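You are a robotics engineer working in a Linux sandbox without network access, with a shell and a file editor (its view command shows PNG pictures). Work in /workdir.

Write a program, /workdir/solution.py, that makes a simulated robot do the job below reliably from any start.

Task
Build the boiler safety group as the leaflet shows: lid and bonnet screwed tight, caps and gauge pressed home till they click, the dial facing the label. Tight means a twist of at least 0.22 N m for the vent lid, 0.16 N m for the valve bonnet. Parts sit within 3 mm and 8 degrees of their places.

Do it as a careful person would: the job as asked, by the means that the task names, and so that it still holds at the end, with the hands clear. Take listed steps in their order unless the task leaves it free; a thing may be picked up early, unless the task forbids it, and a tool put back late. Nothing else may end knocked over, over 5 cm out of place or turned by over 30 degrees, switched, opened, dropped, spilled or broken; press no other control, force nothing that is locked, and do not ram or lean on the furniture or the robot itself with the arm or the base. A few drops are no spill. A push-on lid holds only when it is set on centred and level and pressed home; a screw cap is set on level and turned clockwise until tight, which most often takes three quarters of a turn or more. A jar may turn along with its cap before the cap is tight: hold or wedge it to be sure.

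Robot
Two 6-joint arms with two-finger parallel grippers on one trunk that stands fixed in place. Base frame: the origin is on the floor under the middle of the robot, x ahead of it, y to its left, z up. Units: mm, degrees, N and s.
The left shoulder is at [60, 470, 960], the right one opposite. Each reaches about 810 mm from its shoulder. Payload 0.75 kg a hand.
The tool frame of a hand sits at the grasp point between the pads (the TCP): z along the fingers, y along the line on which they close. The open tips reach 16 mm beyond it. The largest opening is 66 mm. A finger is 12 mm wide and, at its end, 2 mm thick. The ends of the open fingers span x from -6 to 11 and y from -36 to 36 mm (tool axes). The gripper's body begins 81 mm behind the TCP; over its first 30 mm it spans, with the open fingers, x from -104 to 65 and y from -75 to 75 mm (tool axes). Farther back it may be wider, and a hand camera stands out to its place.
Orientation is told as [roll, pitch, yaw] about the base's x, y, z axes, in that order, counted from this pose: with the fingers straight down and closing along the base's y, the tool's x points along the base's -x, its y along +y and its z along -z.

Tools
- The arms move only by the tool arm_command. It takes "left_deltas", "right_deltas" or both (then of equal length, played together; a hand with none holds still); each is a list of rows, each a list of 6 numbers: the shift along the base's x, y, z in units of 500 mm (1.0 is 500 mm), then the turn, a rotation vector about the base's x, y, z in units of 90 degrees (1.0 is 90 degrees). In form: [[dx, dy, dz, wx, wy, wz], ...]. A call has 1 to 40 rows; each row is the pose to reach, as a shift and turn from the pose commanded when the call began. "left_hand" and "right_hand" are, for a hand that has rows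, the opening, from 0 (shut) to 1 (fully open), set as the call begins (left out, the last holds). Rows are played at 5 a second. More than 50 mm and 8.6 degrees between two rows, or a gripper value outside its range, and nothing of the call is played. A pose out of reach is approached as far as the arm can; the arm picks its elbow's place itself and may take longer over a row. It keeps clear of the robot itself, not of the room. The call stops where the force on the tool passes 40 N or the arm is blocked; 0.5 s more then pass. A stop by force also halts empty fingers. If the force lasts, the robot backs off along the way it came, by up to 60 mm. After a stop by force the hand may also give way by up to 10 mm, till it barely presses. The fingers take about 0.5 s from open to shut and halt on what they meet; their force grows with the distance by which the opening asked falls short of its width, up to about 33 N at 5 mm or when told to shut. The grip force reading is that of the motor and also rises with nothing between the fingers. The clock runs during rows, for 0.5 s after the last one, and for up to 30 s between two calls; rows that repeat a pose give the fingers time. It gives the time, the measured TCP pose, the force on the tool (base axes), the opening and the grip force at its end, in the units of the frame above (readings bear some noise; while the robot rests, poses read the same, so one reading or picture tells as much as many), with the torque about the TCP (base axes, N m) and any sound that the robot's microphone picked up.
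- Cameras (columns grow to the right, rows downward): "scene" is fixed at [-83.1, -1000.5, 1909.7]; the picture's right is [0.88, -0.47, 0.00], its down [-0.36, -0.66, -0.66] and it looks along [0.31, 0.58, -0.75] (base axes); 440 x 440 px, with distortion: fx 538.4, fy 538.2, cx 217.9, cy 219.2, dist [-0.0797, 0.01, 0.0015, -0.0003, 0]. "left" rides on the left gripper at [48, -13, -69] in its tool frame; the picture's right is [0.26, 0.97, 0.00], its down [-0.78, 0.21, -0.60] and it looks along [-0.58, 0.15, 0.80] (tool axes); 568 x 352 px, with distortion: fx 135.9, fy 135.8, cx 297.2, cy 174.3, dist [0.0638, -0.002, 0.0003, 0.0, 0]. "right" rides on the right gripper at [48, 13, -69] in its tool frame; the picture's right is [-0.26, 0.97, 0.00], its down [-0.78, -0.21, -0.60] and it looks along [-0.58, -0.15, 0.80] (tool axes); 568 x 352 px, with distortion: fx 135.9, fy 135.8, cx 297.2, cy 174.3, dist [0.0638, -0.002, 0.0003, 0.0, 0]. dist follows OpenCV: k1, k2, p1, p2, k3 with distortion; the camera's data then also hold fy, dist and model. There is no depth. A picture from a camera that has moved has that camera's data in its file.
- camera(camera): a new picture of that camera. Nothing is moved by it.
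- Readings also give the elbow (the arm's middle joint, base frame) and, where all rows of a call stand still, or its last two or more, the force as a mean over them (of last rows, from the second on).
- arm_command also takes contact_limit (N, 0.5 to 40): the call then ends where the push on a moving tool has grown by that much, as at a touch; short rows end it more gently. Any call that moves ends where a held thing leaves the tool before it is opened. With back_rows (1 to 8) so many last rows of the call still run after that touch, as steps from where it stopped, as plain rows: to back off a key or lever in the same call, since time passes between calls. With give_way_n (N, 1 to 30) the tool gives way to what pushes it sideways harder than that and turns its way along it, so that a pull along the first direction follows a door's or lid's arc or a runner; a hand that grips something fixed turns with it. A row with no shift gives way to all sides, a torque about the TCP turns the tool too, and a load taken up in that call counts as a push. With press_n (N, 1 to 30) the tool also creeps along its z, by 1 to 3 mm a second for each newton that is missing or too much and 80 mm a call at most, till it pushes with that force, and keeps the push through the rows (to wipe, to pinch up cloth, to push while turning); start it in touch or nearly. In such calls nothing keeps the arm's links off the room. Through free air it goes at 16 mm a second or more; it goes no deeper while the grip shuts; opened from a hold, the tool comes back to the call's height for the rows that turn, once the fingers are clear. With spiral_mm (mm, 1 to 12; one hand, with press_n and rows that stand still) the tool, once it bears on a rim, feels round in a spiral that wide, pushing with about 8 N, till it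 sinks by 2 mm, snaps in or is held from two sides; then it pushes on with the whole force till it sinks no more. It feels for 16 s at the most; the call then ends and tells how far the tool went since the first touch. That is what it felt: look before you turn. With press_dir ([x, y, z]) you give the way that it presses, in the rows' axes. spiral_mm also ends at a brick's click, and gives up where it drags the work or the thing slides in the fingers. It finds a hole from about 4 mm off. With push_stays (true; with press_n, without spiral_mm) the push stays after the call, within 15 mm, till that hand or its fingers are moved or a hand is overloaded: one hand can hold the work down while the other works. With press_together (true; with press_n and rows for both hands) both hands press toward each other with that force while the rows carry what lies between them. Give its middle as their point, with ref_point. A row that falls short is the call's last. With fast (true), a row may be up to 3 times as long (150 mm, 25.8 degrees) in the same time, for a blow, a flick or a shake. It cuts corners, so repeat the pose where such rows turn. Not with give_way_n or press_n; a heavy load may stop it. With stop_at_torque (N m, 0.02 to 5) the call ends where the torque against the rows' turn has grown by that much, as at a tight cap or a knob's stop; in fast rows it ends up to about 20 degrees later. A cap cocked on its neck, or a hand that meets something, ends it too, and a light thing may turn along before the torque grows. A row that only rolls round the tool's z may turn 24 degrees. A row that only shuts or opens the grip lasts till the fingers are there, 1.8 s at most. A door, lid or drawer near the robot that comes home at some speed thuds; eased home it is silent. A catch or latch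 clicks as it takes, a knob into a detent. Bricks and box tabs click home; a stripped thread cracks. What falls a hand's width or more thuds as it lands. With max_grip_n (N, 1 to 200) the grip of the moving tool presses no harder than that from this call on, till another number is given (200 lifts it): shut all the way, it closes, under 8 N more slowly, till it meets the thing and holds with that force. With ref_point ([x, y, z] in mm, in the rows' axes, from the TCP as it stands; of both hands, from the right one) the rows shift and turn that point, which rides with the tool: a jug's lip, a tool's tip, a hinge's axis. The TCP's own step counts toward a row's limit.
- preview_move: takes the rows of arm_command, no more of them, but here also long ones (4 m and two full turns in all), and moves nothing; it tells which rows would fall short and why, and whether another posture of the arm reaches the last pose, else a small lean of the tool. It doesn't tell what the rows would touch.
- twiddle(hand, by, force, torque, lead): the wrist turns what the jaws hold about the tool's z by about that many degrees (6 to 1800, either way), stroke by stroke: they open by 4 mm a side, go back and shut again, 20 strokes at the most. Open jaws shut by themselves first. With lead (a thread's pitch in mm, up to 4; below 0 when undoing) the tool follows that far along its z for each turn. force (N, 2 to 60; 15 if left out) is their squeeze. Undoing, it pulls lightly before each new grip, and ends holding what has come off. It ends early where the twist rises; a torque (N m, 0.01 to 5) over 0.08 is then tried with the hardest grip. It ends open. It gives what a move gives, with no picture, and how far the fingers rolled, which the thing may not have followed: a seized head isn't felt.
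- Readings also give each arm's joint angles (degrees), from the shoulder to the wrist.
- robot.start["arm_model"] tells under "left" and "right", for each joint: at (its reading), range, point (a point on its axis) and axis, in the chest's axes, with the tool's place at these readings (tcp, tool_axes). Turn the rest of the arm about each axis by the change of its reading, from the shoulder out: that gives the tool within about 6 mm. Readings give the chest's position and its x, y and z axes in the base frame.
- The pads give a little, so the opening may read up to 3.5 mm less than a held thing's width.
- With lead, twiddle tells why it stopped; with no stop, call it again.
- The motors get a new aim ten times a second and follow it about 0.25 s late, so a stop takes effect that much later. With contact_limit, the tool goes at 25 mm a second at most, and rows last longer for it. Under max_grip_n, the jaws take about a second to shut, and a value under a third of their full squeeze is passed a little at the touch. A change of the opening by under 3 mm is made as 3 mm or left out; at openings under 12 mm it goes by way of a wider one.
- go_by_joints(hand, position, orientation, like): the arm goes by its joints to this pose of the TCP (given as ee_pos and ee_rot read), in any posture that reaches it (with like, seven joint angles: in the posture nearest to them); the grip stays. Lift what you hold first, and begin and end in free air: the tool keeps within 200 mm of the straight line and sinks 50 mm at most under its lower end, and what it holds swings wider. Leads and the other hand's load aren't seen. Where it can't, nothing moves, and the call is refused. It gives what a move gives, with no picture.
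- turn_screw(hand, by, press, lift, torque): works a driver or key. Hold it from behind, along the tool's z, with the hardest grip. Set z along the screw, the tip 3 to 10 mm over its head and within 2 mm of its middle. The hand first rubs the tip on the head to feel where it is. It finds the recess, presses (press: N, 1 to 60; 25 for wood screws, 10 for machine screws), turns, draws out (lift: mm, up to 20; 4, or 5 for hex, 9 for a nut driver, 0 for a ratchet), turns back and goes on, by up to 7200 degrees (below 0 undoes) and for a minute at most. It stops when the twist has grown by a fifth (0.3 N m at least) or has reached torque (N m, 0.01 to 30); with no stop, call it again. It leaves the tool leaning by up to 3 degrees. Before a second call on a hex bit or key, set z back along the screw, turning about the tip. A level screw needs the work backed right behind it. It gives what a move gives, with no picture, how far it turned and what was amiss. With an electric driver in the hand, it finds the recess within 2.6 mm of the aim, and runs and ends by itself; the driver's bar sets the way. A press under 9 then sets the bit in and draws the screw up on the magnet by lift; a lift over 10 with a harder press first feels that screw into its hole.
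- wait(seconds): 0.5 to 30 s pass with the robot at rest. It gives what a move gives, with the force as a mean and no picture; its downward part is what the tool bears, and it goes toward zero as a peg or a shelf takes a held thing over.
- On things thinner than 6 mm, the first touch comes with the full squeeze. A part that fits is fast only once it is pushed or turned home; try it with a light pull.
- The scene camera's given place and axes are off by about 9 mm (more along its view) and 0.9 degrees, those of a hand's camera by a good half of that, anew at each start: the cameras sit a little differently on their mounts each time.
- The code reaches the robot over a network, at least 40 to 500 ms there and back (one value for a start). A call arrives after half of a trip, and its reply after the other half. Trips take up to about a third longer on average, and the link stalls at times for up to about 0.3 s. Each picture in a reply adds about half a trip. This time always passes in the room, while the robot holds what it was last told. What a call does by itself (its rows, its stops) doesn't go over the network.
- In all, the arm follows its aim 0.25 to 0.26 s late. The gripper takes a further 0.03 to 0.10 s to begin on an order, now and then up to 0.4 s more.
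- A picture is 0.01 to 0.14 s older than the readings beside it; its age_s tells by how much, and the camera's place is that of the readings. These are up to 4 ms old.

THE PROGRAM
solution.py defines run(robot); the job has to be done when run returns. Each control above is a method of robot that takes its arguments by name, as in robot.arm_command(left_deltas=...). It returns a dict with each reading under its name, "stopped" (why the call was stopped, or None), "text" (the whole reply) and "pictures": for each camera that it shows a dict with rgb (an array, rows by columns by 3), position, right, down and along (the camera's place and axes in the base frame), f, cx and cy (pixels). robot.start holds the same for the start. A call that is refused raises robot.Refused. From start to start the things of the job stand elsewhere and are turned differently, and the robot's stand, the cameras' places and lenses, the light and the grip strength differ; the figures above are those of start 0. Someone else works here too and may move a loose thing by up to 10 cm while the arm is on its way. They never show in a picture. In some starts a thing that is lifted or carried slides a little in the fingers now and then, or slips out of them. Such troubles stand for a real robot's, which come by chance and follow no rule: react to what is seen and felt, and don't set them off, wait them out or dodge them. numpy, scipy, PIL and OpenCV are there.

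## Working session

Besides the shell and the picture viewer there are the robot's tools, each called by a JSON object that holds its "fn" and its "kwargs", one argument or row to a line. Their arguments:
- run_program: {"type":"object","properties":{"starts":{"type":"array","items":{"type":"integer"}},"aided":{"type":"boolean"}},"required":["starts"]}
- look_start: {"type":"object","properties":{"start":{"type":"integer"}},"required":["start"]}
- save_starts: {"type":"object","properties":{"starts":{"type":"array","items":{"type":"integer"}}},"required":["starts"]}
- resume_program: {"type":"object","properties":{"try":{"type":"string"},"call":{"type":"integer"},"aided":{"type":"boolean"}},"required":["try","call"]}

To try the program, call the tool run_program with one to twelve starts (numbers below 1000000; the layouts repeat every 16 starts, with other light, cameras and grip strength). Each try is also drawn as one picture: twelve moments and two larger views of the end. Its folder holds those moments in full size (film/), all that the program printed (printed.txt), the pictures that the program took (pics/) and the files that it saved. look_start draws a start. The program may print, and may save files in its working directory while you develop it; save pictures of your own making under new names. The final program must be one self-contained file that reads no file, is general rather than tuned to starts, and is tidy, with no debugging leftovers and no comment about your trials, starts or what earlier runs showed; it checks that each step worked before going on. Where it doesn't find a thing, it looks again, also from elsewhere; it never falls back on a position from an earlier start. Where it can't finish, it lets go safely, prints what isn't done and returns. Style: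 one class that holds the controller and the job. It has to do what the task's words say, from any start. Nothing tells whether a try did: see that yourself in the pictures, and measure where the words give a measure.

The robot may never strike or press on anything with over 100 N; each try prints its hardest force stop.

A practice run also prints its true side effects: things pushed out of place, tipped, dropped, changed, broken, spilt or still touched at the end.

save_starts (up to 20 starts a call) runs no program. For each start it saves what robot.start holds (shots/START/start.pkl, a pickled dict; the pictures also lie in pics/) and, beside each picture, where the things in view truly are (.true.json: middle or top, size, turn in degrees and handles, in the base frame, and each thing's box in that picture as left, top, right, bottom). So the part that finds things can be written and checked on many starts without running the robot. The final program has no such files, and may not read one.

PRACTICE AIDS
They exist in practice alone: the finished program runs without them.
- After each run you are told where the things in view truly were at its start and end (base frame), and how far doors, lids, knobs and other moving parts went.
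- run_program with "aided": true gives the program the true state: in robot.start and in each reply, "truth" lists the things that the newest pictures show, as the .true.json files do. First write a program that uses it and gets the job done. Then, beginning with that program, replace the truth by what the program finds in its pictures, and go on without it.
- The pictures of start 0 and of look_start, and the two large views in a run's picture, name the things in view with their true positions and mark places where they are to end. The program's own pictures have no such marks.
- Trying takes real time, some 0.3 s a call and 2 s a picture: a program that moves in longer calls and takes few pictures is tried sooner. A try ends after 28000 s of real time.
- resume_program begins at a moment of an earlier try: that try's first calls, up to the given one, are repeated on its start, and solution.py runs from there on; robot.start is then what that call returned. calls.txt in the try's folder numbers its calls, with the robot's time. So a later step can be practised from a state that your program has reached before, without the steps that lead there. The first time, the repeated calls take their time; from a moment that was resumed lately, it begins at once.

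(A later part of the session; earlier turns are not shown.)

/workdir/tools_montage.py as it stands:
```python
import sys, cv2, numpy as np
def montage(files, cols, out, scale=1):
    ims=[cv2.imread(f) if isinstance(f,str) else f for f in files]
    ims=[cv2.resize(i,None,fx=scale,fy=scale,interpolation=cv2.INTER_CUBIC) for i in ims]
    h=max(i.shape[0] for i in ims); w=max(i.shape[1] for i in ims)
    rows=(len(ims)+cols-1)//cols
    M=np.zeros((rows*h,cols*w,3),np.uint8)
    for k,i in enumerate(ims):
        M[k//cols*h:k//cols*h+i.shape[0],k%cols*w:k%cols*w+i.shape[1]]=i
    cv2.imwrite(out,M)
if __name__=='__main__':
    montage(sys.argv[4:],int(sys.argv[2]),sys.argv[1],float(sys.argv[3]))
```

View /workdir/v/scenes.png

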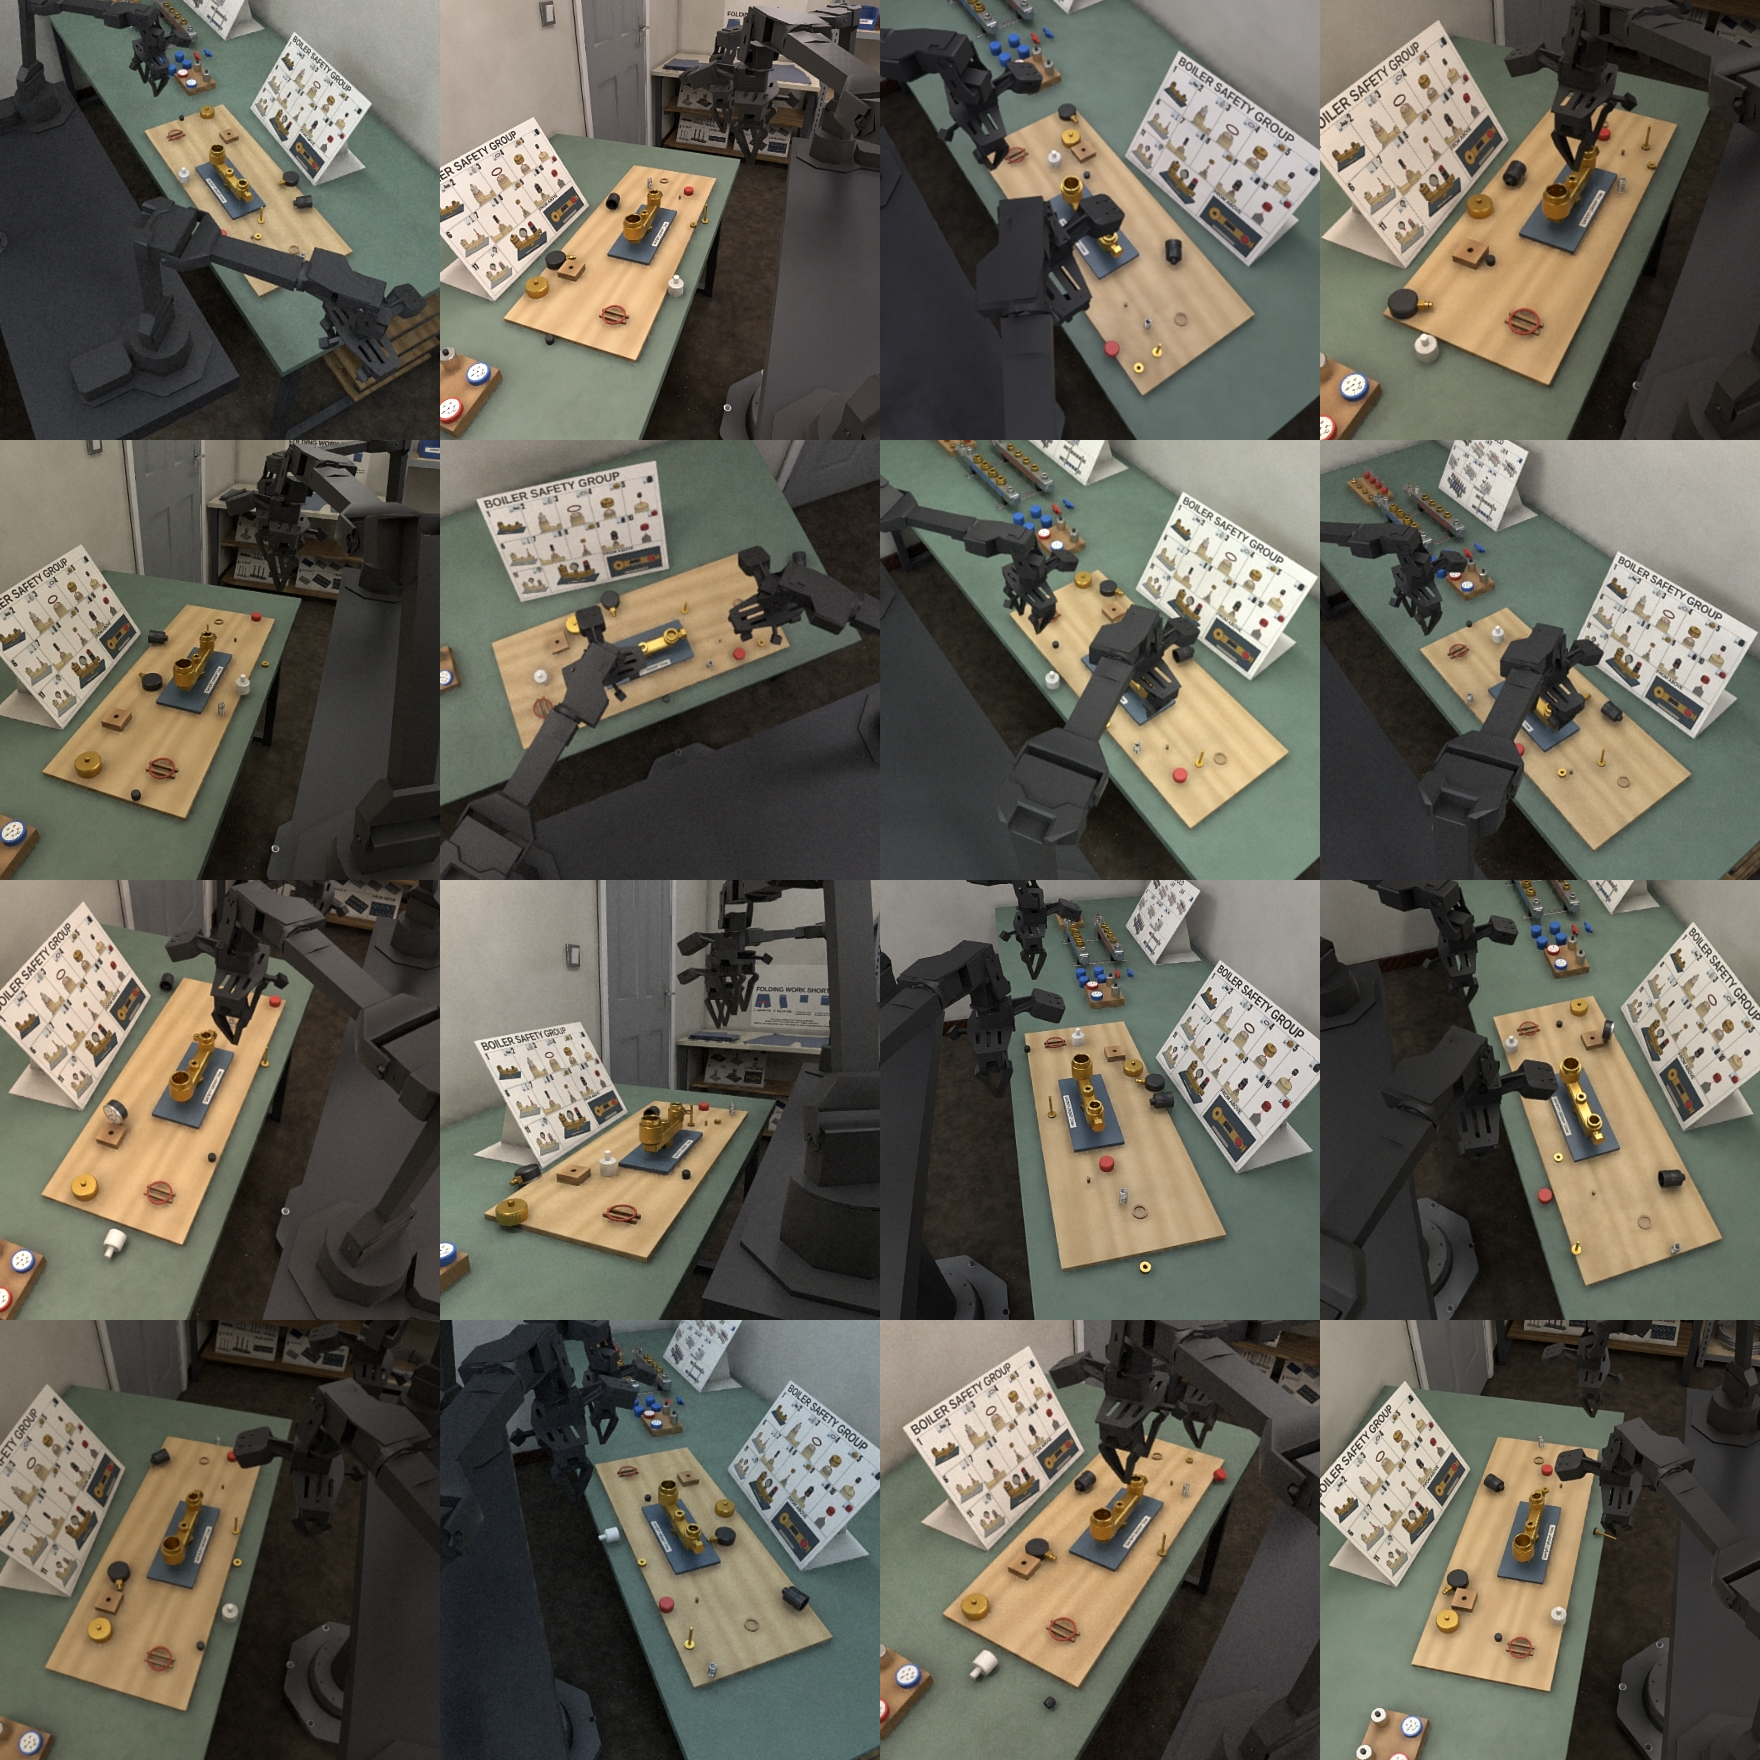

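```bash
cd /workdir; cat > solution.py <<'E'
import numpy as np, time
from scipy.spatial.transform import Rotation as Rot
R0=np.diag([-1.,1,-1])
def rmat(e): return Rot.from_euler('xyz',e,degrees=True).as_matrix()@R0
def run(robot):
    st=robot.start
    print({k:v for k,v in st.items() if k=='truth'})
    print([m for m in dir(robot) if not m.startswith('_')])
    cmd={h:(np.array(st[h+'_ee_pos']),rmat(st[h+'_ee_rot'])) for h in('left','right')}
    def move(h,p,R,**k):
        p0,Ra=cmd[h]; d=np.array(p)-p0; w=Rot.from_matrix(R@Ra.T).as_rotvec(degrees=True)
        n=int(max(1,np.ceil(np.linalg.norm(d)/30),np.ceil(np.linalg.norm(w)/6)))
        rows=[list(d*(i+1)/n/500)+list(w*(i+1)/n/90) for i in range(n)]
        print(robot.preview_move(**{h+'_deltas':rows})['text'])
        r=robot.arm_command(**{h+'_deltas':rows},**k)
        cmd[h]=(np.array(p,float),R)
        print('MOVE',h,p,list(r['pictures']),r['text'])
        return r
    # leaflet of start 3 at 730,132,853
    move('right',[346,-250,1027],rmat([0,0,0]))
    for y in (260,130,0):
        for x,z in ((690,950),(640,870)):
            r=move('left',[x-20,y,z],rmat([0,-15,0]))
            r=robot.camera(camera='left')
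            print(r.keys())
    r=robot.camera(camera='scene')
E
```

```text
(no output)
```

{"fn": "run_program", "kwargs": {
  "starts": [3],
  "aided": true
}}

```text
start 3: the program ran to its end; ended at 18 s after 21 calls; force stops 0; side effects: none; picture: runs/003_start3/film.png
truly, at the start (base frame, mm): float middle [498.0, 466.0, 744.0], turned -93.0 degrees; fibre washer middle [383.0, 360.0, 741.0], turned -90.0 degrees; valve spindle middle [344.0, -176.0, 762.0], turned -107.0 degrees; spring middle [348.0, -13.0, 749.0], turned -90.0 degrees; spring collar middle [313.0, -115.0, 736.0], turned 55.0 degrees; vent lid middle [578.0, 158.0, 748.0], turned 161.0 degrees; vent cap middle [494.0, 268.0, 739.0], turned 46.0 degrees; valve bonnet middle [558.0, 54.0, 750.0], turned 93.0 degrees; valve cap middle [444.0, -173.0, 741.0], turned -72.0 degrees; pressure gauge middle [565.0, 411.0, 744.0], turned 113.0 degrees; safety group stand middle [423.0, 70.0, 782.0], turned -90.0 degrees; safety group kit board middle [453.0, 70.0, 735.0], turned -90.0 degrees; leaflet middle [730.0, 132.0, 853.0], turned -89.0 degrees
truly, at the end (base frame, mm): float middle [498.0, 466.0, 744.0], turned -93.0 degrees; fibre washer middle [383.0, 360.0, 741.0], turned -90.0 degrees; valve spindle middle [344.0, -176.0, 762.0], turned -107.0 degrees; spring middle [348.0, -13.0, 749.0], turned -90.0 degrees; spring collar middle [313.0, -115.0, 736.0], turned 55.0 degrees; vent lid middle [578.0, 158.0, 748.0], turned 161.0 degrees; vent cap middle [494.0, 268.0, 739.0], turned 46.0 degrees; valve bonnet middle [558.0, 54.0, 750.0], turned 93.0 degrees; valve cap middle [444.0, -173.0, 741.0], turned -72.0 degrees; pressure gauge middle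 [565.0, 411.0, 744.0], turned 113.0 degrees; safety group kit board middle [453.0, 70.0, 735.0], turned -90.0 degrees; safety group stand middle [423.0, 70.0, 782.0], turned -90.0 degrees; leaflet middle [730.0, 132.0, 853.0], turned -89.0 degrees
346.5, -249.9, 1027.8]
right_ee_rot: [-0.1, 0.7, -0.1]
right_force: [2.3, 1.7, 1.1]
right_wrist_torque: [-0.05, 0.03, 0.02]
right_gripper_width: 66.1
right_finger_force: 0.0
right_joint angles: [37.3, 1.0, 0.0, 95.0, 0.4, 84.6, 37.4]
right_elbow: [112.0, -431.0, 1259.0]
left joints allow a turn about the tool's z of: [210.0, -140.0]
chest position: [0.0, -0.0, 960.0]
chest axes: [[1.0, 0.0, 0.0], [0.0, 1.0, 0.0], [0.0, 0.0, 1.0]]
dict_keys(['stopped', 'text', 'taken', 'truth', 'pictures'])
left hand would fall short: row 3, 4, 5, 6 (row 3: joint 2 at its end (1 is at the shoulder); short by 5.0 mm and 0.0 degrees; no clear posture reaches the last pose from here)
MOVE left [670, 0, 950] [] clock: 15.0
left_ee_pos: [592.5, 123.8, 871.9]
left_ee_rot: [0.1, -13.6, 0.0]
left_force: [-1.9, 0.7, -0.2]
left_wrist_torque: [-0.04, -0.13, -0.03]
left_gripper_width: 66.1
left_finger_force: 0.0
left_joint angles: [35.5, 67.5, 0.0, 13.7, -7.9, 87.8, 35.0]
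left_elbow: [304.0, 295.9, 1019.9]
left hand out of reach, approached as far as the arm can: row 3 (row 3: joint 2 at its end (1 is at the shoulder); short by 6.0 mm and 0.0 degrees)
right_ee_pos: [346.4, -250.0, 1027.9]
right_ee_rot: [0.0, 0.6, -0.1]
right_force: [2.5, 0.9, 0.1]
right_wrist_torque: [-0.09, 0.03, -0.02]
right_gripper_width: 66.1
right_finger_force: 0.1
right_joint angles: [37.3, 1.0, 0.0, 95.0, 0.4, 84.6, 37.4]
right_elbow: [112.0, -431.0, 1259.0]
left joints allow a turn about the tool's z of: [210.0, -140.0]
chest position: [0.0, -0.0, 960.0]
chest axes: [[1.0, 0.0, 0.0], [0.0, 1.0, 0.0], [0.0, 0.0, 1.0]]
dict_keys(['stopped', 'text', 'taken', 'truth', 'pictures'])
every row is in reach
MOVE left [620, 0, 870] [] clock: 17.3
left_ee_pos: [536.1, 128.0, 776.4]
left_ee_rot: [1.1, -12.1, -0.3]
left_force: [6.9, -5.3, -2.7]
left_wrist_torque: [0.03, 0.11, 0.03]
left_gripper_width: 66.1
left_finger_force: 0.0
left_joint angles: [38.5, 54.2, 0.0, 58.3, -9.7, 58.9, 42.7]
left_elbow: [277.9, 296.9, 1087.0]
right_ee_pos: [346.4, -250.0, 1028.0]
right_ee_rot: [0.0, 0.6, -0.1]
right_force: [2.5, 2.3, 0.4]
right_wrist_torque: [-0.06, 0.03, -0.05]
right_gripper_width: 66.1
right_finger_force: 0.1
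right_joint angles: [37.3, 1.0, 0.0, 95.0, 0.4, 84.6, 37.4]
right_elbow: [110.9, -431.3, 1259.0]
left joints allow a turn about the tool's z of: [210.0, -130.0]
chest position: [0.0, -0.0, 960.0]
chest axes: [[1.0, 0.0, 0.0], [0.0, 1.0, 0.0], [0.0, 0.0, 1.0]]
dict_keys(['stopped', 'text', 'taken', 'truth', 'pictures'])
```

```bash
cd /workdir; ls -R runs/003_start3 | head -50; cat runs/003_start3/calls.txt | cut -c1-200; grep -E "^MOVE|left_ee_pos|left_ee_rot|fall short|^\[" runs/003_start3/printed.txt | cut -c1-300; head -c 600 runs/003_start3/printed.txt
```

```text
runs/003_start3:
calls.txt
film
film.png
pics
printed.txt
solution.py

runs/003_start3/film:
00_0s.png
01_0s.png
02_6s.png
03_6s.png
04_11s.png
05_11s.png
06_17s.png
07_17s.png
08_18s.png
09_18s.png
10_18s.png
11_18s.png

runs/003_start3/pics:
000_left.json
000_left.png
000_right.json
000_right.png
000_scene.json
000_scene.png
006_left.json
006_left.png
009_left.json
009_left.png
012_left.json
012_left.png
016_left.json
016_left.png
019_left.json
019_left.png
023_left.json
023_left.png
024_scene.json
024_scene.png
1 0.2 s preview_move
2 2.4 s arm_command
3 2.6 s preview_move
4 5.7 s arm_command
5 5.9 s camera
6 6.3 s preview_move
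7 8.0 s arm_command
8 8.3 s camera
9 8.7 s preview_move
10 10.3 s arm_command
11 10.6 s camera
12 11.0 s preview_move
13 12.6 s arm_command
14 12.9 s camera
15 13.3 s preview_move
16 15.0 s arm_command
17 15.2 s camera
18 15.7 s preview_move
19 17.3 s arm_command
20 17.6 s camera
21 18.0 s camera
['Refused', 'start']
MOVE right [346, -250, 1027] [] clock: 2.4
left_ee_pos: [353.6, 222.2, 998.0]
left_ee_rot: [0.5, 0.5, -0.1]
left hand would fall short: row 11 (row 11: the arm is stretched; short by 28.0 mm and 1.0 degrees; no clear posture reaches the last pose from here; it does with the tool turned by [0.0, -30.0, 0.0] degrees about the base axes)
MOVE left [670, 260, 950] [] clock: 5.7
left_ee_pos: [642.3, 256.8, 949.7]
left_ee_rot: [-0.3, -13.3, 0.0]
MOVE left [620, 260, 870] [] clock: 8.0
left_ee_pos: [589.6, 259.2, 857.2]
left_ee_rot: [0.4, -11.9, -0.2]
left hand would fall short: row 4, 5, 6 (row 4: the arm is stretched; short by 17.0 mm and 0.0 degrees; no clear posture reaches the last pose from here)
MOVE left [670, 130, 950] [] clock: 10.3
left_ee_pos: [619.4, 183.6, 914.6]
left_ee_rot: [-0.2, -13.4, 0.0]
MOVE left [620, 130, 870] [] clock: 12.6
left_ee_pos: [565.6, 186.1, 820.8]
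left_ee_rot: [0.8, -12.0, -0.2]
left hand would fall short: row 3, 4, 5, 6 (row 3: joint 2 at its end (1 is at the shoulder); short by 5.0 mm and 0.0 degrees; no clear posture reaches the last pose from here)
MOVE left [670, 0, 950] [] clock: 15.0
left_ee_pos: [592.5, 123.8, 871.9]
left_ee_rot: [0.1, -13.6, 0.0]
MOVE left [620, 0, 870] [] clock: 17.3
left_ee_pos: [536.1, 128.0, 776.4]
left_ee_rot: [1.1, -12.1, -0.3]
{'truth': [{'name': 'float', 'centre': [498.0, 466.0, 744.0], 'size': [33.0, 33.0, 48.0], 'yaw': -93.0, 'tilt': 0, 'foot_top_z': [720.0, 768.0]}, {'name': 'fibre washer', 'centre': [383.0, 360.0, 741.0], 'size': [50.0, 50.0, 3.0], 'yaw': -90.0, 'tilt': 0, 'foot_top_z': [740.0, 743.0]}, {'name': 'valve spindle', 'centre': [344.0, -176.0, 762.0], 'size': [20.0, 20.0, 60.0], 'yaw': -107.0, 'tilt': 0, 'foot_top_z': [732.0, 792.0]}, {'name': 'spring', 'centre': [348.0, -13.0, 749.0], 'size': [15.0, 15.0, 34.0], 'yaw': -90.0, 'tilt': 0, 'foot_top_z': [732.0, 766.0]}, {'name': 'spring collar', 'centr
```

View /workdir/runs/003_start3/film.png

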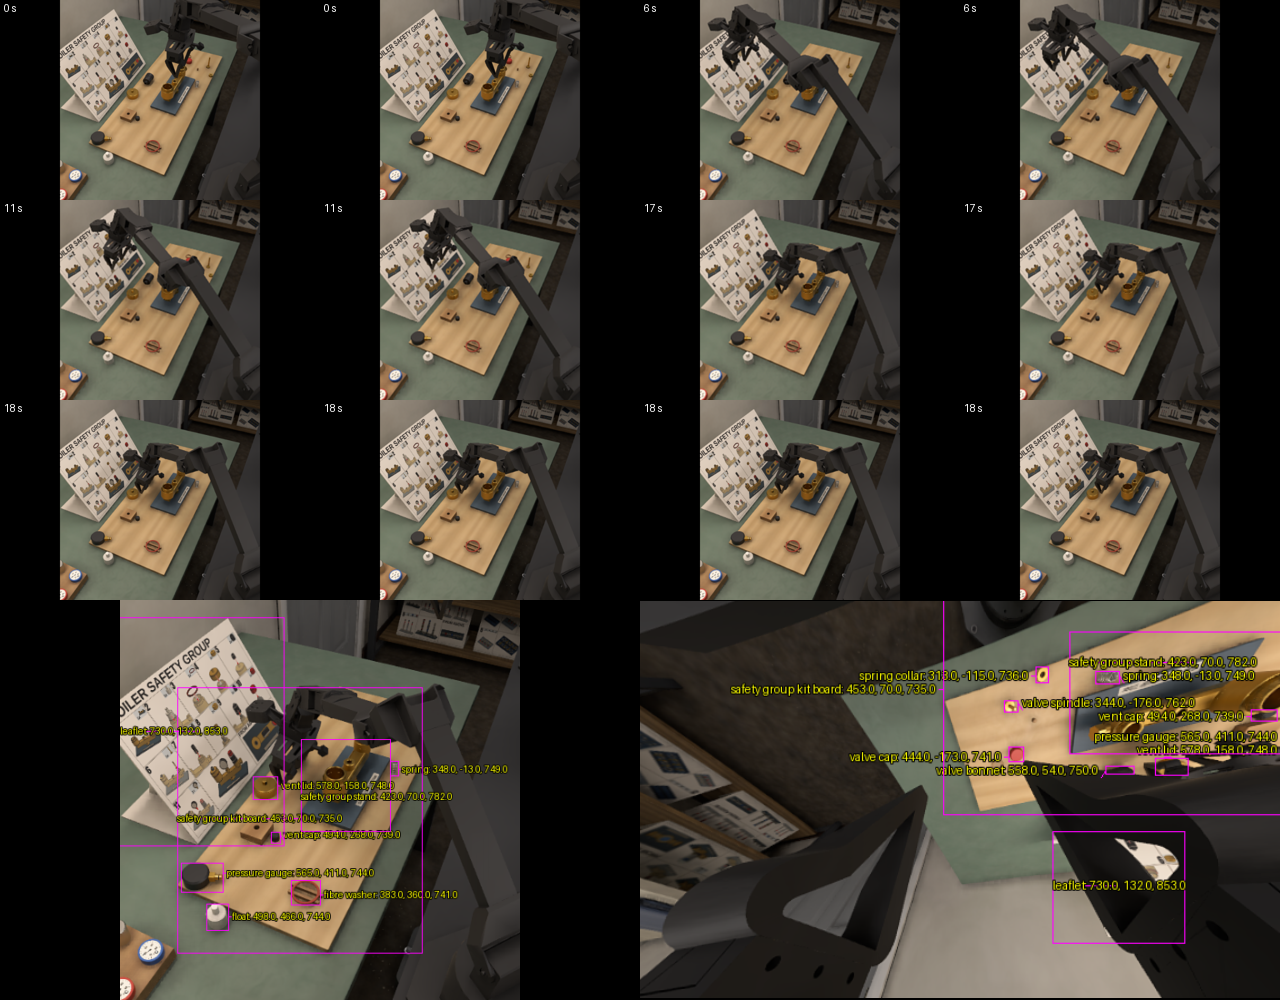

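```bash
cd /workdir; python3 - <<'E'
import cv2
from tools_montage import montage
fs=[f'runs/003_start3/pics/{n:03d}_left.png' for n in (6,9,12,16,19,23)]
montage([cv2.rotate(cv2.imread(f),cv2.ROTATE_180) for f in fs],2,'v/a.png',1.6)
E
```

```text
(no output)
```

View /workdir/v/a.png

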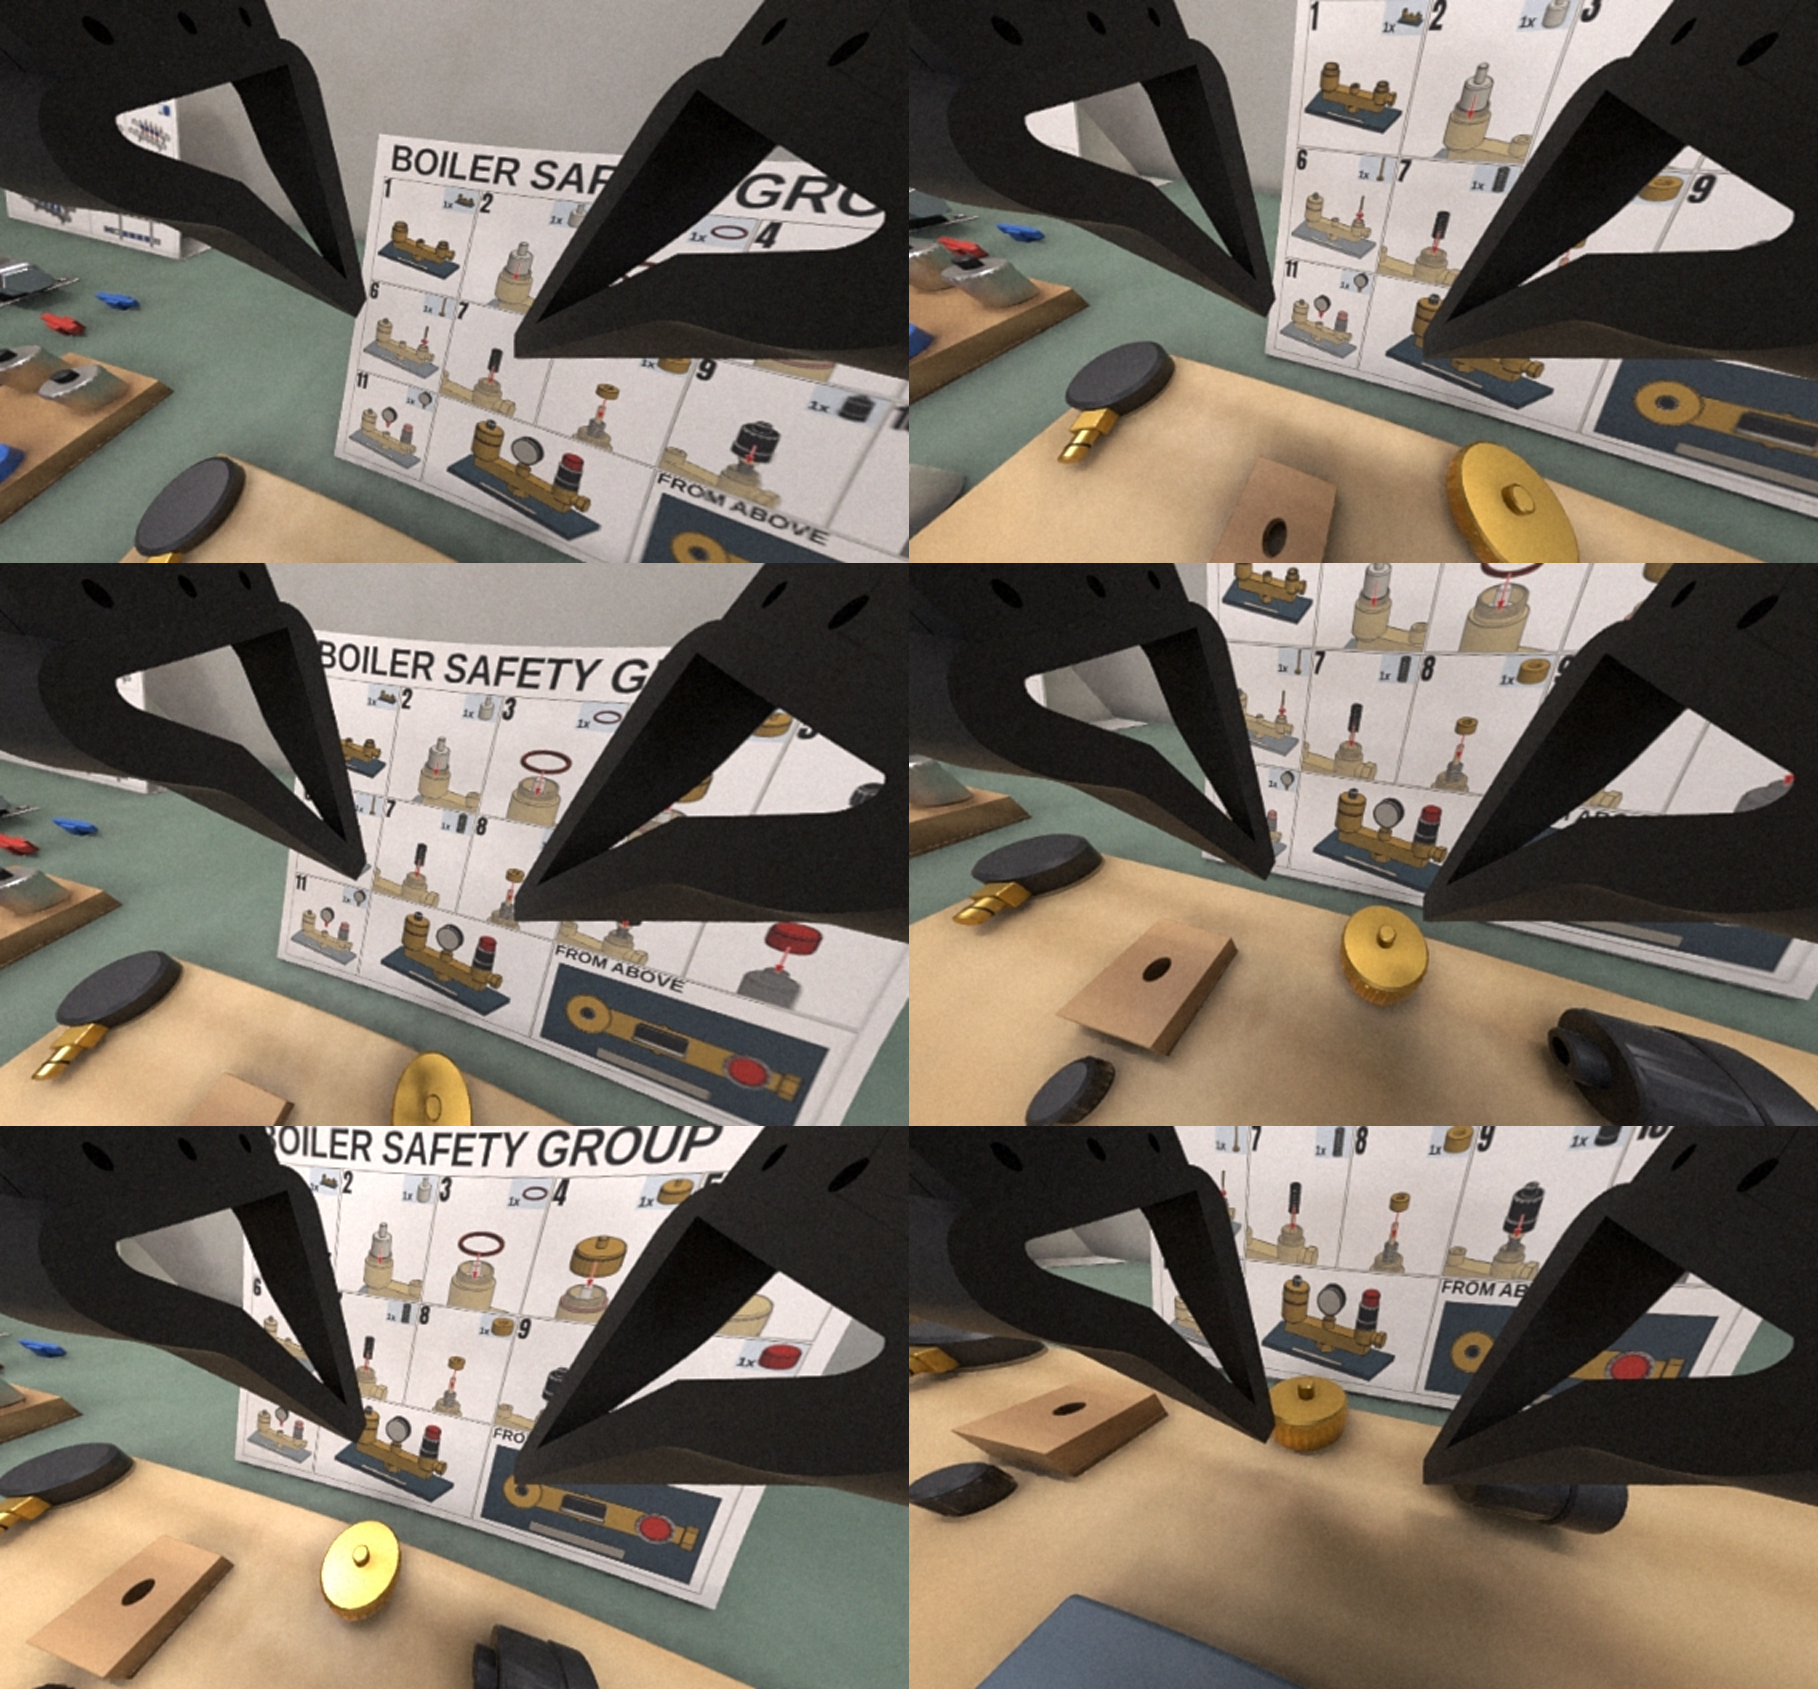

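{"fn": "save_starts", "kwargs": {
  "starts": [16,17,31,47,1008,5010]
}}

```text
shots/16: start.pkl, pics/000_scene.true.json, pics/000_right.true.json, pics/000_left.true.json
shots/17: start.pkl, pics/000_scene.true.json, pics/000_right.true.json, pics/000_left.true.json
shots/31: start.pkl, pics/000_scene.true.json, pics/000_right.true.json, pics/000_left.true.json
shots/47: start.pkl, pics/000_scene.true.json, pics/000_right.true.json, pics/000_left.true.json
shots/1008: start.pkl, pics/000_scene.true.json, pics/000_right.true.json, pics/000_left.true.json
shots/5010: start.pkl, pics/000_scene.true.json, pics/000_right.true.json, pics/000_left.true.json
```

```bash
cd /workdir; pip list 2>/dev/null | head -40; which gcc g++ clang; lscpu | grep -E "Model name|Flags" | cut -c1-400; df -h . | tail -1; python3 - <<'E'
import json,pickle
for s in (16,17,31,47,1008,5010):
    d={}
    for c in ['scene','left','right']:
        for t in json.load(open(f'/workdir/shots/{s}/pics/000_{c}.true.json'))['things']: d[t['name']]=t
    st=pickle.load(open(f'/workdir/shots/{s}/start.pkl','rb'))
    print('---',s,st['pictures']['scene']['position'],st['pictures']['scene']['f'],[(st['pictures'][h]['f'],st['pictures'][h]['cx'],st['pictures'][h]['cy'],st['pictures'][h]['dist']) for h in ('left','right')],st['left_ee_pos'],st['right_ee_pos'],st['chest position'])
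    print('; '.join(f"{n} {t['centre']} {t['yaw']} {t['tilt']}" for n,t in d.items()))
for s in range(16):
    st=pickle.load(open(f'/workdir/shots/{s}/start.pkl','rb'))
    print(s,[(st['pictures'][h]['f'],st['pictures'][h]['cx'],st['pictures'][h]['cy'],st['pictures'][h]['dist'][0],st['pictures'][h]['rgb'].shape) for h in ('left','right')])
E
```

```text
/dev/vda        252G  1.4G   80G   2% /
--- 16 [ 183.7 -468.4 1603.4] 432.5 [(135.9, 297.2, 174.3, array([ 0.0638, -0.002 ,  0.0003,  0.    ,  0.    ])), (135.9, 297.2, 174.3, array([ 0.0638, -0.002 ,  0.0003,  0.    ,  0.    ]))] [344.9, 74.2, 1022.4] [377.5, -177.1, 992.6] [-0.0, -0.0, 959.9]
float [370.0, 66.0, 756.0] -63.0 0; fibre washer [433.0, 260.0, 741.0] -90.0 0; valve spindle [487.0, -189.0, 762.0] 68.0 0; spring [509.0, -363.0, 749.0] -57.0 0; spring collar [449.0, -236.0, 736.0] -134.0 0; vent lid [577.0, 312.0, 748.0] -179.0 0; vent cap [489.0, 331.0, 739.0] 165.0 0; valve bonnet [621.0, -197.0, 750.0] 157.0 93; valve cap [361.0, -185.0, 741.0] -112.0 0; pressure gauge [638.0, -96.0, 744.0] 93.0 90; safety group stand [473.0, -30.0, 782.0] -90.0 0; safety group kit board [503.0, -30.0, 735.0] -90.0 0
--- 17 [ 269.9  644.4 1470.3] 508.0 [(135.9, 297.2, 174.3, array([ 0.0638, -0.002 ,  0.0003,  0.    ,  0.    ])), (135.9, 297.2, 174.3, array([ 0.0638, -0.002 ,  0.0003,  0.    ,  0.    ]))] [334.4, 110.3, 1025.7] [377.1, -177.5, 990.1] [-0.0, 0.0, 959.9]
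float [386.0, 137.0, 744.0] 156.0 0; fibre washer [483.0, 260.0, 741.0] -90.0 0; valve spindle [385.0, -152.0, 750.0] 61.0 0; spring [594.0, -265.0, 749.0] -88.0 0; spring collar [408.0, -106.0, 736.0] -147.0 0; vent lid [677.0, 247.0, 748.0] 136.0 0; vent cap [583.0, 351.0, 727.0] 59.0 0; valve bonnet [661.0, -132.0, 750.0] -75.0 93; valve cap [466.0, -272.0, 741.0] 38.0 0; pressure gauge [675.0, 147.0, 744.0] 121.0 90; safety group stand [523.0, -30.0, 782.0] -90.0 0; safety group kit board [553.0, -30.0, 735.0] -90.0 0
--- 31 [ 243.9  534.5 1478.1] 383.6 [(135.9, 297.2, 174.3, array([ 0.0638, -0.002 ,  0.0003,  0.    ,  0.    ])), (135.9, 297.2, 174.3, array([ 0.0638, -0.002 ,  0.0003,  0.    ,  0.    ]))] [339.1, 97.8, 1025.1] [374.7, -183.0, 1018.3] [-0.1, -0.0, 959.9]
float [416.0, 173.0, 756.0] 89.0 0; fibre washer [483.0, 260.0, 741.0] -90.0 0; valve spindle [346.0, -97.0, 722.0] -36.0 106; spring [569.0, -381.0, 749.0] -31.0 0; spring collar [522.0, -208.0, 736.0] -59.0 0; vent lid [653.0, 231.0, 748.0] -147.0 0; vent cap [535.0, 245.0, 739.0] 140.0 0; valve bonnet [654.0, -190.0, 750.0] 152.0 93; valve cap [531.0, -279.0, 741.0] -14.0 0; pressure gauge [669.0, 132.0, 744.0] -28.0 90; safety group stand [523.0, -30.0, 782.0] -90.0 0; safety group kit board [553.0, -30.0, 735.0] -90.0 0
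--- 47 [ -30.8 -575.4 1865. ] 534.0 [(135.9, 297.2, 174.3, array([ 0.0638, -0.002 ,  0.0003,  0.    ,  0.    ])), (135.9, 297.2, 174.3, array([ 0.0638, -0.002 ,  0.0003,  0.    ,  0.    ]))] [336.9, 106.0, 1015.8] [304.9, -178.1, 1068.2] [0.0, -0.1, 960.1]
float [416.0, 173.0, 756.0] 89.0 0; fibre washer [483.0, 260.0, 741.0] -90.0 0; valve spindle [346.0, -97.0, 722.0] -37.0 106; spring [569.0, -381.0, 749.0] -31.0 0; spring collar [522.0, -208.0, 736.0] -59.0 0; vent lid [653.0, 231.0, 748.0] -147.0 0; vent cap [535.0, 245.0, 739.0] 140.0 0; valve bonnet [654.0, -190.0, 750.0] 152.0 93; valve cap [531.0, -279.0, 741.0] -14.0 0; pressure gauge [669.0, 132.0, 744.0] -28.0 90; safety group stand [523.0, -30.0, 782.0] -90.0 0; safety group kit board [553.0, -30.0, 735.0] -90.0 0
--- 1008 [ 260.7 1009.1 1532. ] 536.3 [(135.9, 297.2, 174.3, array([ 0.0638, -0.002 ,  0.0003,  0.    ,  0.    ])), (135.9, 297.2, 174.3, array([ 0.0638, -0.002 ,  0.0003,  0.    ,  0.    ]))] [341.6, 87.5, 1031.4] [323.4, -141.2, 1044.6] [-0.0, 0.0, 959.9]
float [370.0, 66.0, 756.0] -63.0 0; fibre washer [433.0, 260.0, 741.0] -90.0 0; valve spindle [487.0, -189.0, 762.0] 68.0 0; spring [509.0, -363.0, 749.0] -57.0 0; spring collar [449.0, -236.0, 736.0] -134.0 0; vent lid [577.0, 312.0, 748.0] -179.0 0; vent cap [489.0, 331.0, 739.0] 165.0 0; valve bonnet [621.0, -197.0, 750.0] 157.0 93; valve cap [361.0, -185.0, 741.0] -112.0 0; pressure gauge [638.0, -96.0, 744.0] 93.0 90; safety group stand [473.0, -30.0, 782.0] -90.0 0; safety group kit board [503.0, -30.0, 735.0] -90.0 0
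--- 5010 [ 240.1 -644.7 1354.9] 405.0 [(135.9, 297.2, 174.3, array([ 0.0638, -0.002 ,  0.0003,  0.    ,  0.    ])), (135.9, 297.2, 174.3, array([ 0.0638, -0.002 ,  0.0003,  0.    ,  0.    ]))] [313.5, 163.4, 1079.1] [321.8, -143.6, 1054.0] [0.1, -0.1, 960.0]
float [505.0, 334.0, 756.0] 1.0 0; fibre washer [433.0, 410.0, 741.0] -90.0 0; valve spindle [427.0, -198.0, 762.0] 26.0 0; spring [443.0, -142.0, 749.0] -80.0 0; spring collar [377.0, -203.0, 736.0] 88.0 0; vent lid [579.0, 375.0, 748.0] 12.0 0; vent cap [550.0, 254.0, 739.0] 164.0 0; valve bonnet [590.0, -43.0, 750.0] -126.0 93; valve cap [354.0, -142.0, 741.0] 59.0 0; pressure gauge [621.0, 451.0, 744.0] -178.0 90; safety group stand [473.0, 120.0, 782.0] -90.0 0; safety group kit board [503.0, 120.0, 735.0] -90.0 0
0 [(135.9, 297.2, 174.3, np.float64(0.0638), (352, 568, 3)), (135.9, 297.2, 174.3, np.float64(0.0638), (352, 568, 3))]
1 [(135.9, 297.2, 174.3, np.float64(0.0638), (352, 568, 3)), (135.9, 297.2, 174.3, np.float64(0.0638), (352, 568, 3))]
2 [(135.9, 297.2, 174.3, np.float64(0.0638), (352, 568, 3)), (135.9, 297.2, 174.3, np.float64(0.0638), (352, 568, 3))]
3 [(135.9, 297.2, 174.3, np.float64(0.0638), (352, 568, 3)), (135.9, 297.2, 174.3, np.float64(0.0638), (352, 568, 3))]
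4 [(135.9, 297.2, 174.3, np.float64(0.0638), (352, 568, 3)), (135.9, 297.2, 174.3, np.float64(0.0638), (352, 568, 3))]
5 [(135.9, 297.2, 174.3, np.float64(0.0638), (352, 568, 3)), (135.9, 297.2, 174.3, np.float64(0.0638), (352, 568, 3))]
6 [(135.9, 297.2, 174.3, np.float64(0.0638), (352, 568, 3)), (135.9, 297.2, 174.3, np.float64(0.0638), (352, 568, 3))]
7 [(135.9, 297.2, 174.3, np.float64(0.0638), (352, 568, 3)), (135.9, 297.2, 174.3, np.float64(0.0638), (352, 568, 3))]
8 [(135.9, 297.2, 174.3, np.float64(0.0638), (352, 568, 3)), (135.9, 297.2, 174.3, np.float64(0.0638), (352, 568, 3))]
9 [(135.9, 297.2, 174.3, np.float64(0.0638), (352, 568, 3)), (135.9, 297.2, 174.3, np.float64(0.0638), (352, 568, 3))]
10 [(135.9, 297.2, 174.3, np.float64(0.0638), (352, 568, 3)), (135.9, 297.2, 174.3, np.float64(0.0638), (352, 568, 3))]
11 [(135.9, 297.2, 174.3, np.float64(0.0638), (352, 568, 3)), (135.9, 297.2, 174.3, np.float64(0.0638), (352, 568, 3))]
12 [(135.9, 297.2, 174.3, np.float64(0.0638), (352, 568, 3)), (135.9, 297.2, 174.3, np.float64(0.0638), (352, 568, 3))]
13 [(135.9, 297.2, 174.3, np.float64(0.0638), (352, 568, 3)), (135.9, 297.2, 174.3, np.float64(0.0638), (352, 568, 3))]
14 [(135.9, 297.2, 174.3, np.float64(0.0638), (352, 568, 3)), (135.9, 297.2, 174.3, np.float64(0.0638), (352, 568, 3))]
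15 [(135.9, 297.2, 174.3, np.float64(0.0638), (352, 568, 3)), (135.9, 297.2, 174.3, np.float64(0.0638), (352, 568, 3))]which: no gcc in (/usr/local/sbin:/usr/local/bin:/usr/sbin:/usr/bin:/sbin:/bin)
which: no g++ in (/usr/local/sbin:/usr/local/bin:/usr/sbin:/usr/bin:/sbin:/bin)
which: no clang in (/usr/local/sbin:/usr/local/bin:/usr/sbin:/usr/bin:/sbin:/bin)
bash: lscpu: command not found
```

```bash
cd /workdir; mkdir -p dev; cat > dev/base.py <<'E'
import numpy as np, time, pickle, os
from scipy.spatial.transform import Rotation as Rot
R0=np.diag([-1.,1,-1])
def rmat(e): return Rot.from_euler('xyz',e,degrees=True).as_matrix()@R0
def rot(v): return Rot.from_rotvec(v,degrees=True).as_matrix()
def rvec(R): return Rot.from_matrix(R).as_rotvec(degrees=True)
SH={'left':np.array([60,470,960.]),'right':np.array([60,-470,960.])}
def aim(az,tilt,roll=0): return rot([0,0,az])@rot([0,-tilt,0])@R0@rot([0,0,roll])
def radial(h,p): return np.degrees(np.arctan2(p[1]-SH[h][1],p[0]-SH[h][0]))
class Dev:
    def __init__(s,robot):
        s.robot=robot; s.r=robot.start; s.log=[]
        s.cmd={h:s.pose(h) for h in SH}
        s.truth={t['name']:t for t in robot.start.get('truth',[])}
    def pose(s,h): return np.array(s.r[h+'_ee_pos']),rmat(s.r[h+'_ee_rot'])
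    def call(s,name,**k):
        r=getattr(s.robot,name)(**k)
        if 'clock' in r: s.r=r
        for t in r.get('truth',[]): s.truth[t['name']]=t
        s.log.append((name,k,dict(s.cmd),r))
        return r
    def step(s,h,d,w=(0,0,0),speed=30,hold=0,**k):
        d=np.array(d,float); w=np.array(w,float)
        n=int(max(1,np.ceil(np.linalg.norm(d)/speed),np.ceil(np.linalg.norm(w)/6)))
        rows=[list(d*(i+1)/n/500)+list(w*(i+1)/n/90) for i in range(n)]
        rows+=[rows[-1]]*hold
        p,R=s.cmd[h]; s.cmd[h]=(p+d,rot(w)@R)
        r=s.call('arm_command',**{h+'_deltas':rows},**k)
        if r['stopped'] or 'out of reach' in r['text']: print('!!',r['stopped'],[l for l in r['text'].split('\n') if 'reach' in l])
        return r
    def move(s,h,p,R=None,**k):
        p0,Ra=s.pose(h)
        return s.step(h,np.array(p)-p0,rvec(R@Ra.T) if R is not None else (0,0,0),**k)
    def pic(s,c): return s.call('camera',camera=c)['pictures'][c]
    def save(s): pickle.dump((s.robot.start,s.log),open('log.pkl','wb'))
    def show(s,h,tag=''):
        r=s.r
        print(tag,r['clock'],'p',r[h+'_ee_pos'],'rot',r[h+'_ee_rot'],'F',r[h+'_force'],'T',r[h+'_wrist_torque'],'w',r[h+'_gripper_width'],r[h+'_finger_force'],'q',r[h+'_joint angles'],r['stopped'])
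E
cat > dev/e1.py <<'E'
def run(robot):
    d=Dev(robot); t0=time.time(); print(os.getcwd())
    h='left'
    d.move('right',[300,-400,1050],aim(0,0))
    p=np.array([420,150,900.])
    d.move(h,p,aim(radial(h,p),30)); d.show(h,'start'); print(d.cmd[h][0])
    for ax in range(3):
        for sg in (1,-1):
            for i in range(8):
                v=np.zeros(3); v[ax]=sg*1.5
                d.step(h,v); d.show(h,f'ax{ax} {sg}')
    print('t',time.time()-t0)
    # stand from many sides
    c=np.array([423,70,800.])
    for (p,az,tilt) in [([380,170,870],-45,30),([400,150,880],-45,0),([420,70,880],-45,0),([420,0,870],-45,10),([370,60,830],-30,40),([350,20,820],-10,40),([360,140,820],-10,40),([420,210,830],-85,40),([470,150,880],-120,10),([470,60,880],-150,5)]:
        d.move(h,d.pose(h)[0]*[1,1,0]+[0,0,900]); d.move(h,[p[0],p[1],900],aim(az,tilt)); d.move(h,p,aim(az,tilt)); d.show(h,'v'); d.pic(h)
    print('t',time.time()-t0)
    d.move(h,d.pose(h)[0]*[1,1,0]+[0,0,1000]); d.move(h,[300,400,1050],aim(0,0))
    h='right'
    for (p,az,tilt) in [([420,-20,880],45,10),([420,-70,830],85,40),([380,-40,840],45,35),([344,-176,830],45,10),([330,-190,790],45,40),([313,-115,780],45,10),([348,-13,800],45,25),([444,-173,780],45,15)]:
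        d.move(h,d.pose(h)[0]*[1,1,0]+[0,0,900]); d.move(h,[p[0],p[1],900],aim(az,tilt)); d.move(h,p,aim(az,tilt)); d.show(h,'v'); d.pic(h)
    print('t',time.time()-t0)
    d.save()
E
cat dev/base.py dev/e1.py > solution.py
```

```text
(no output)
```

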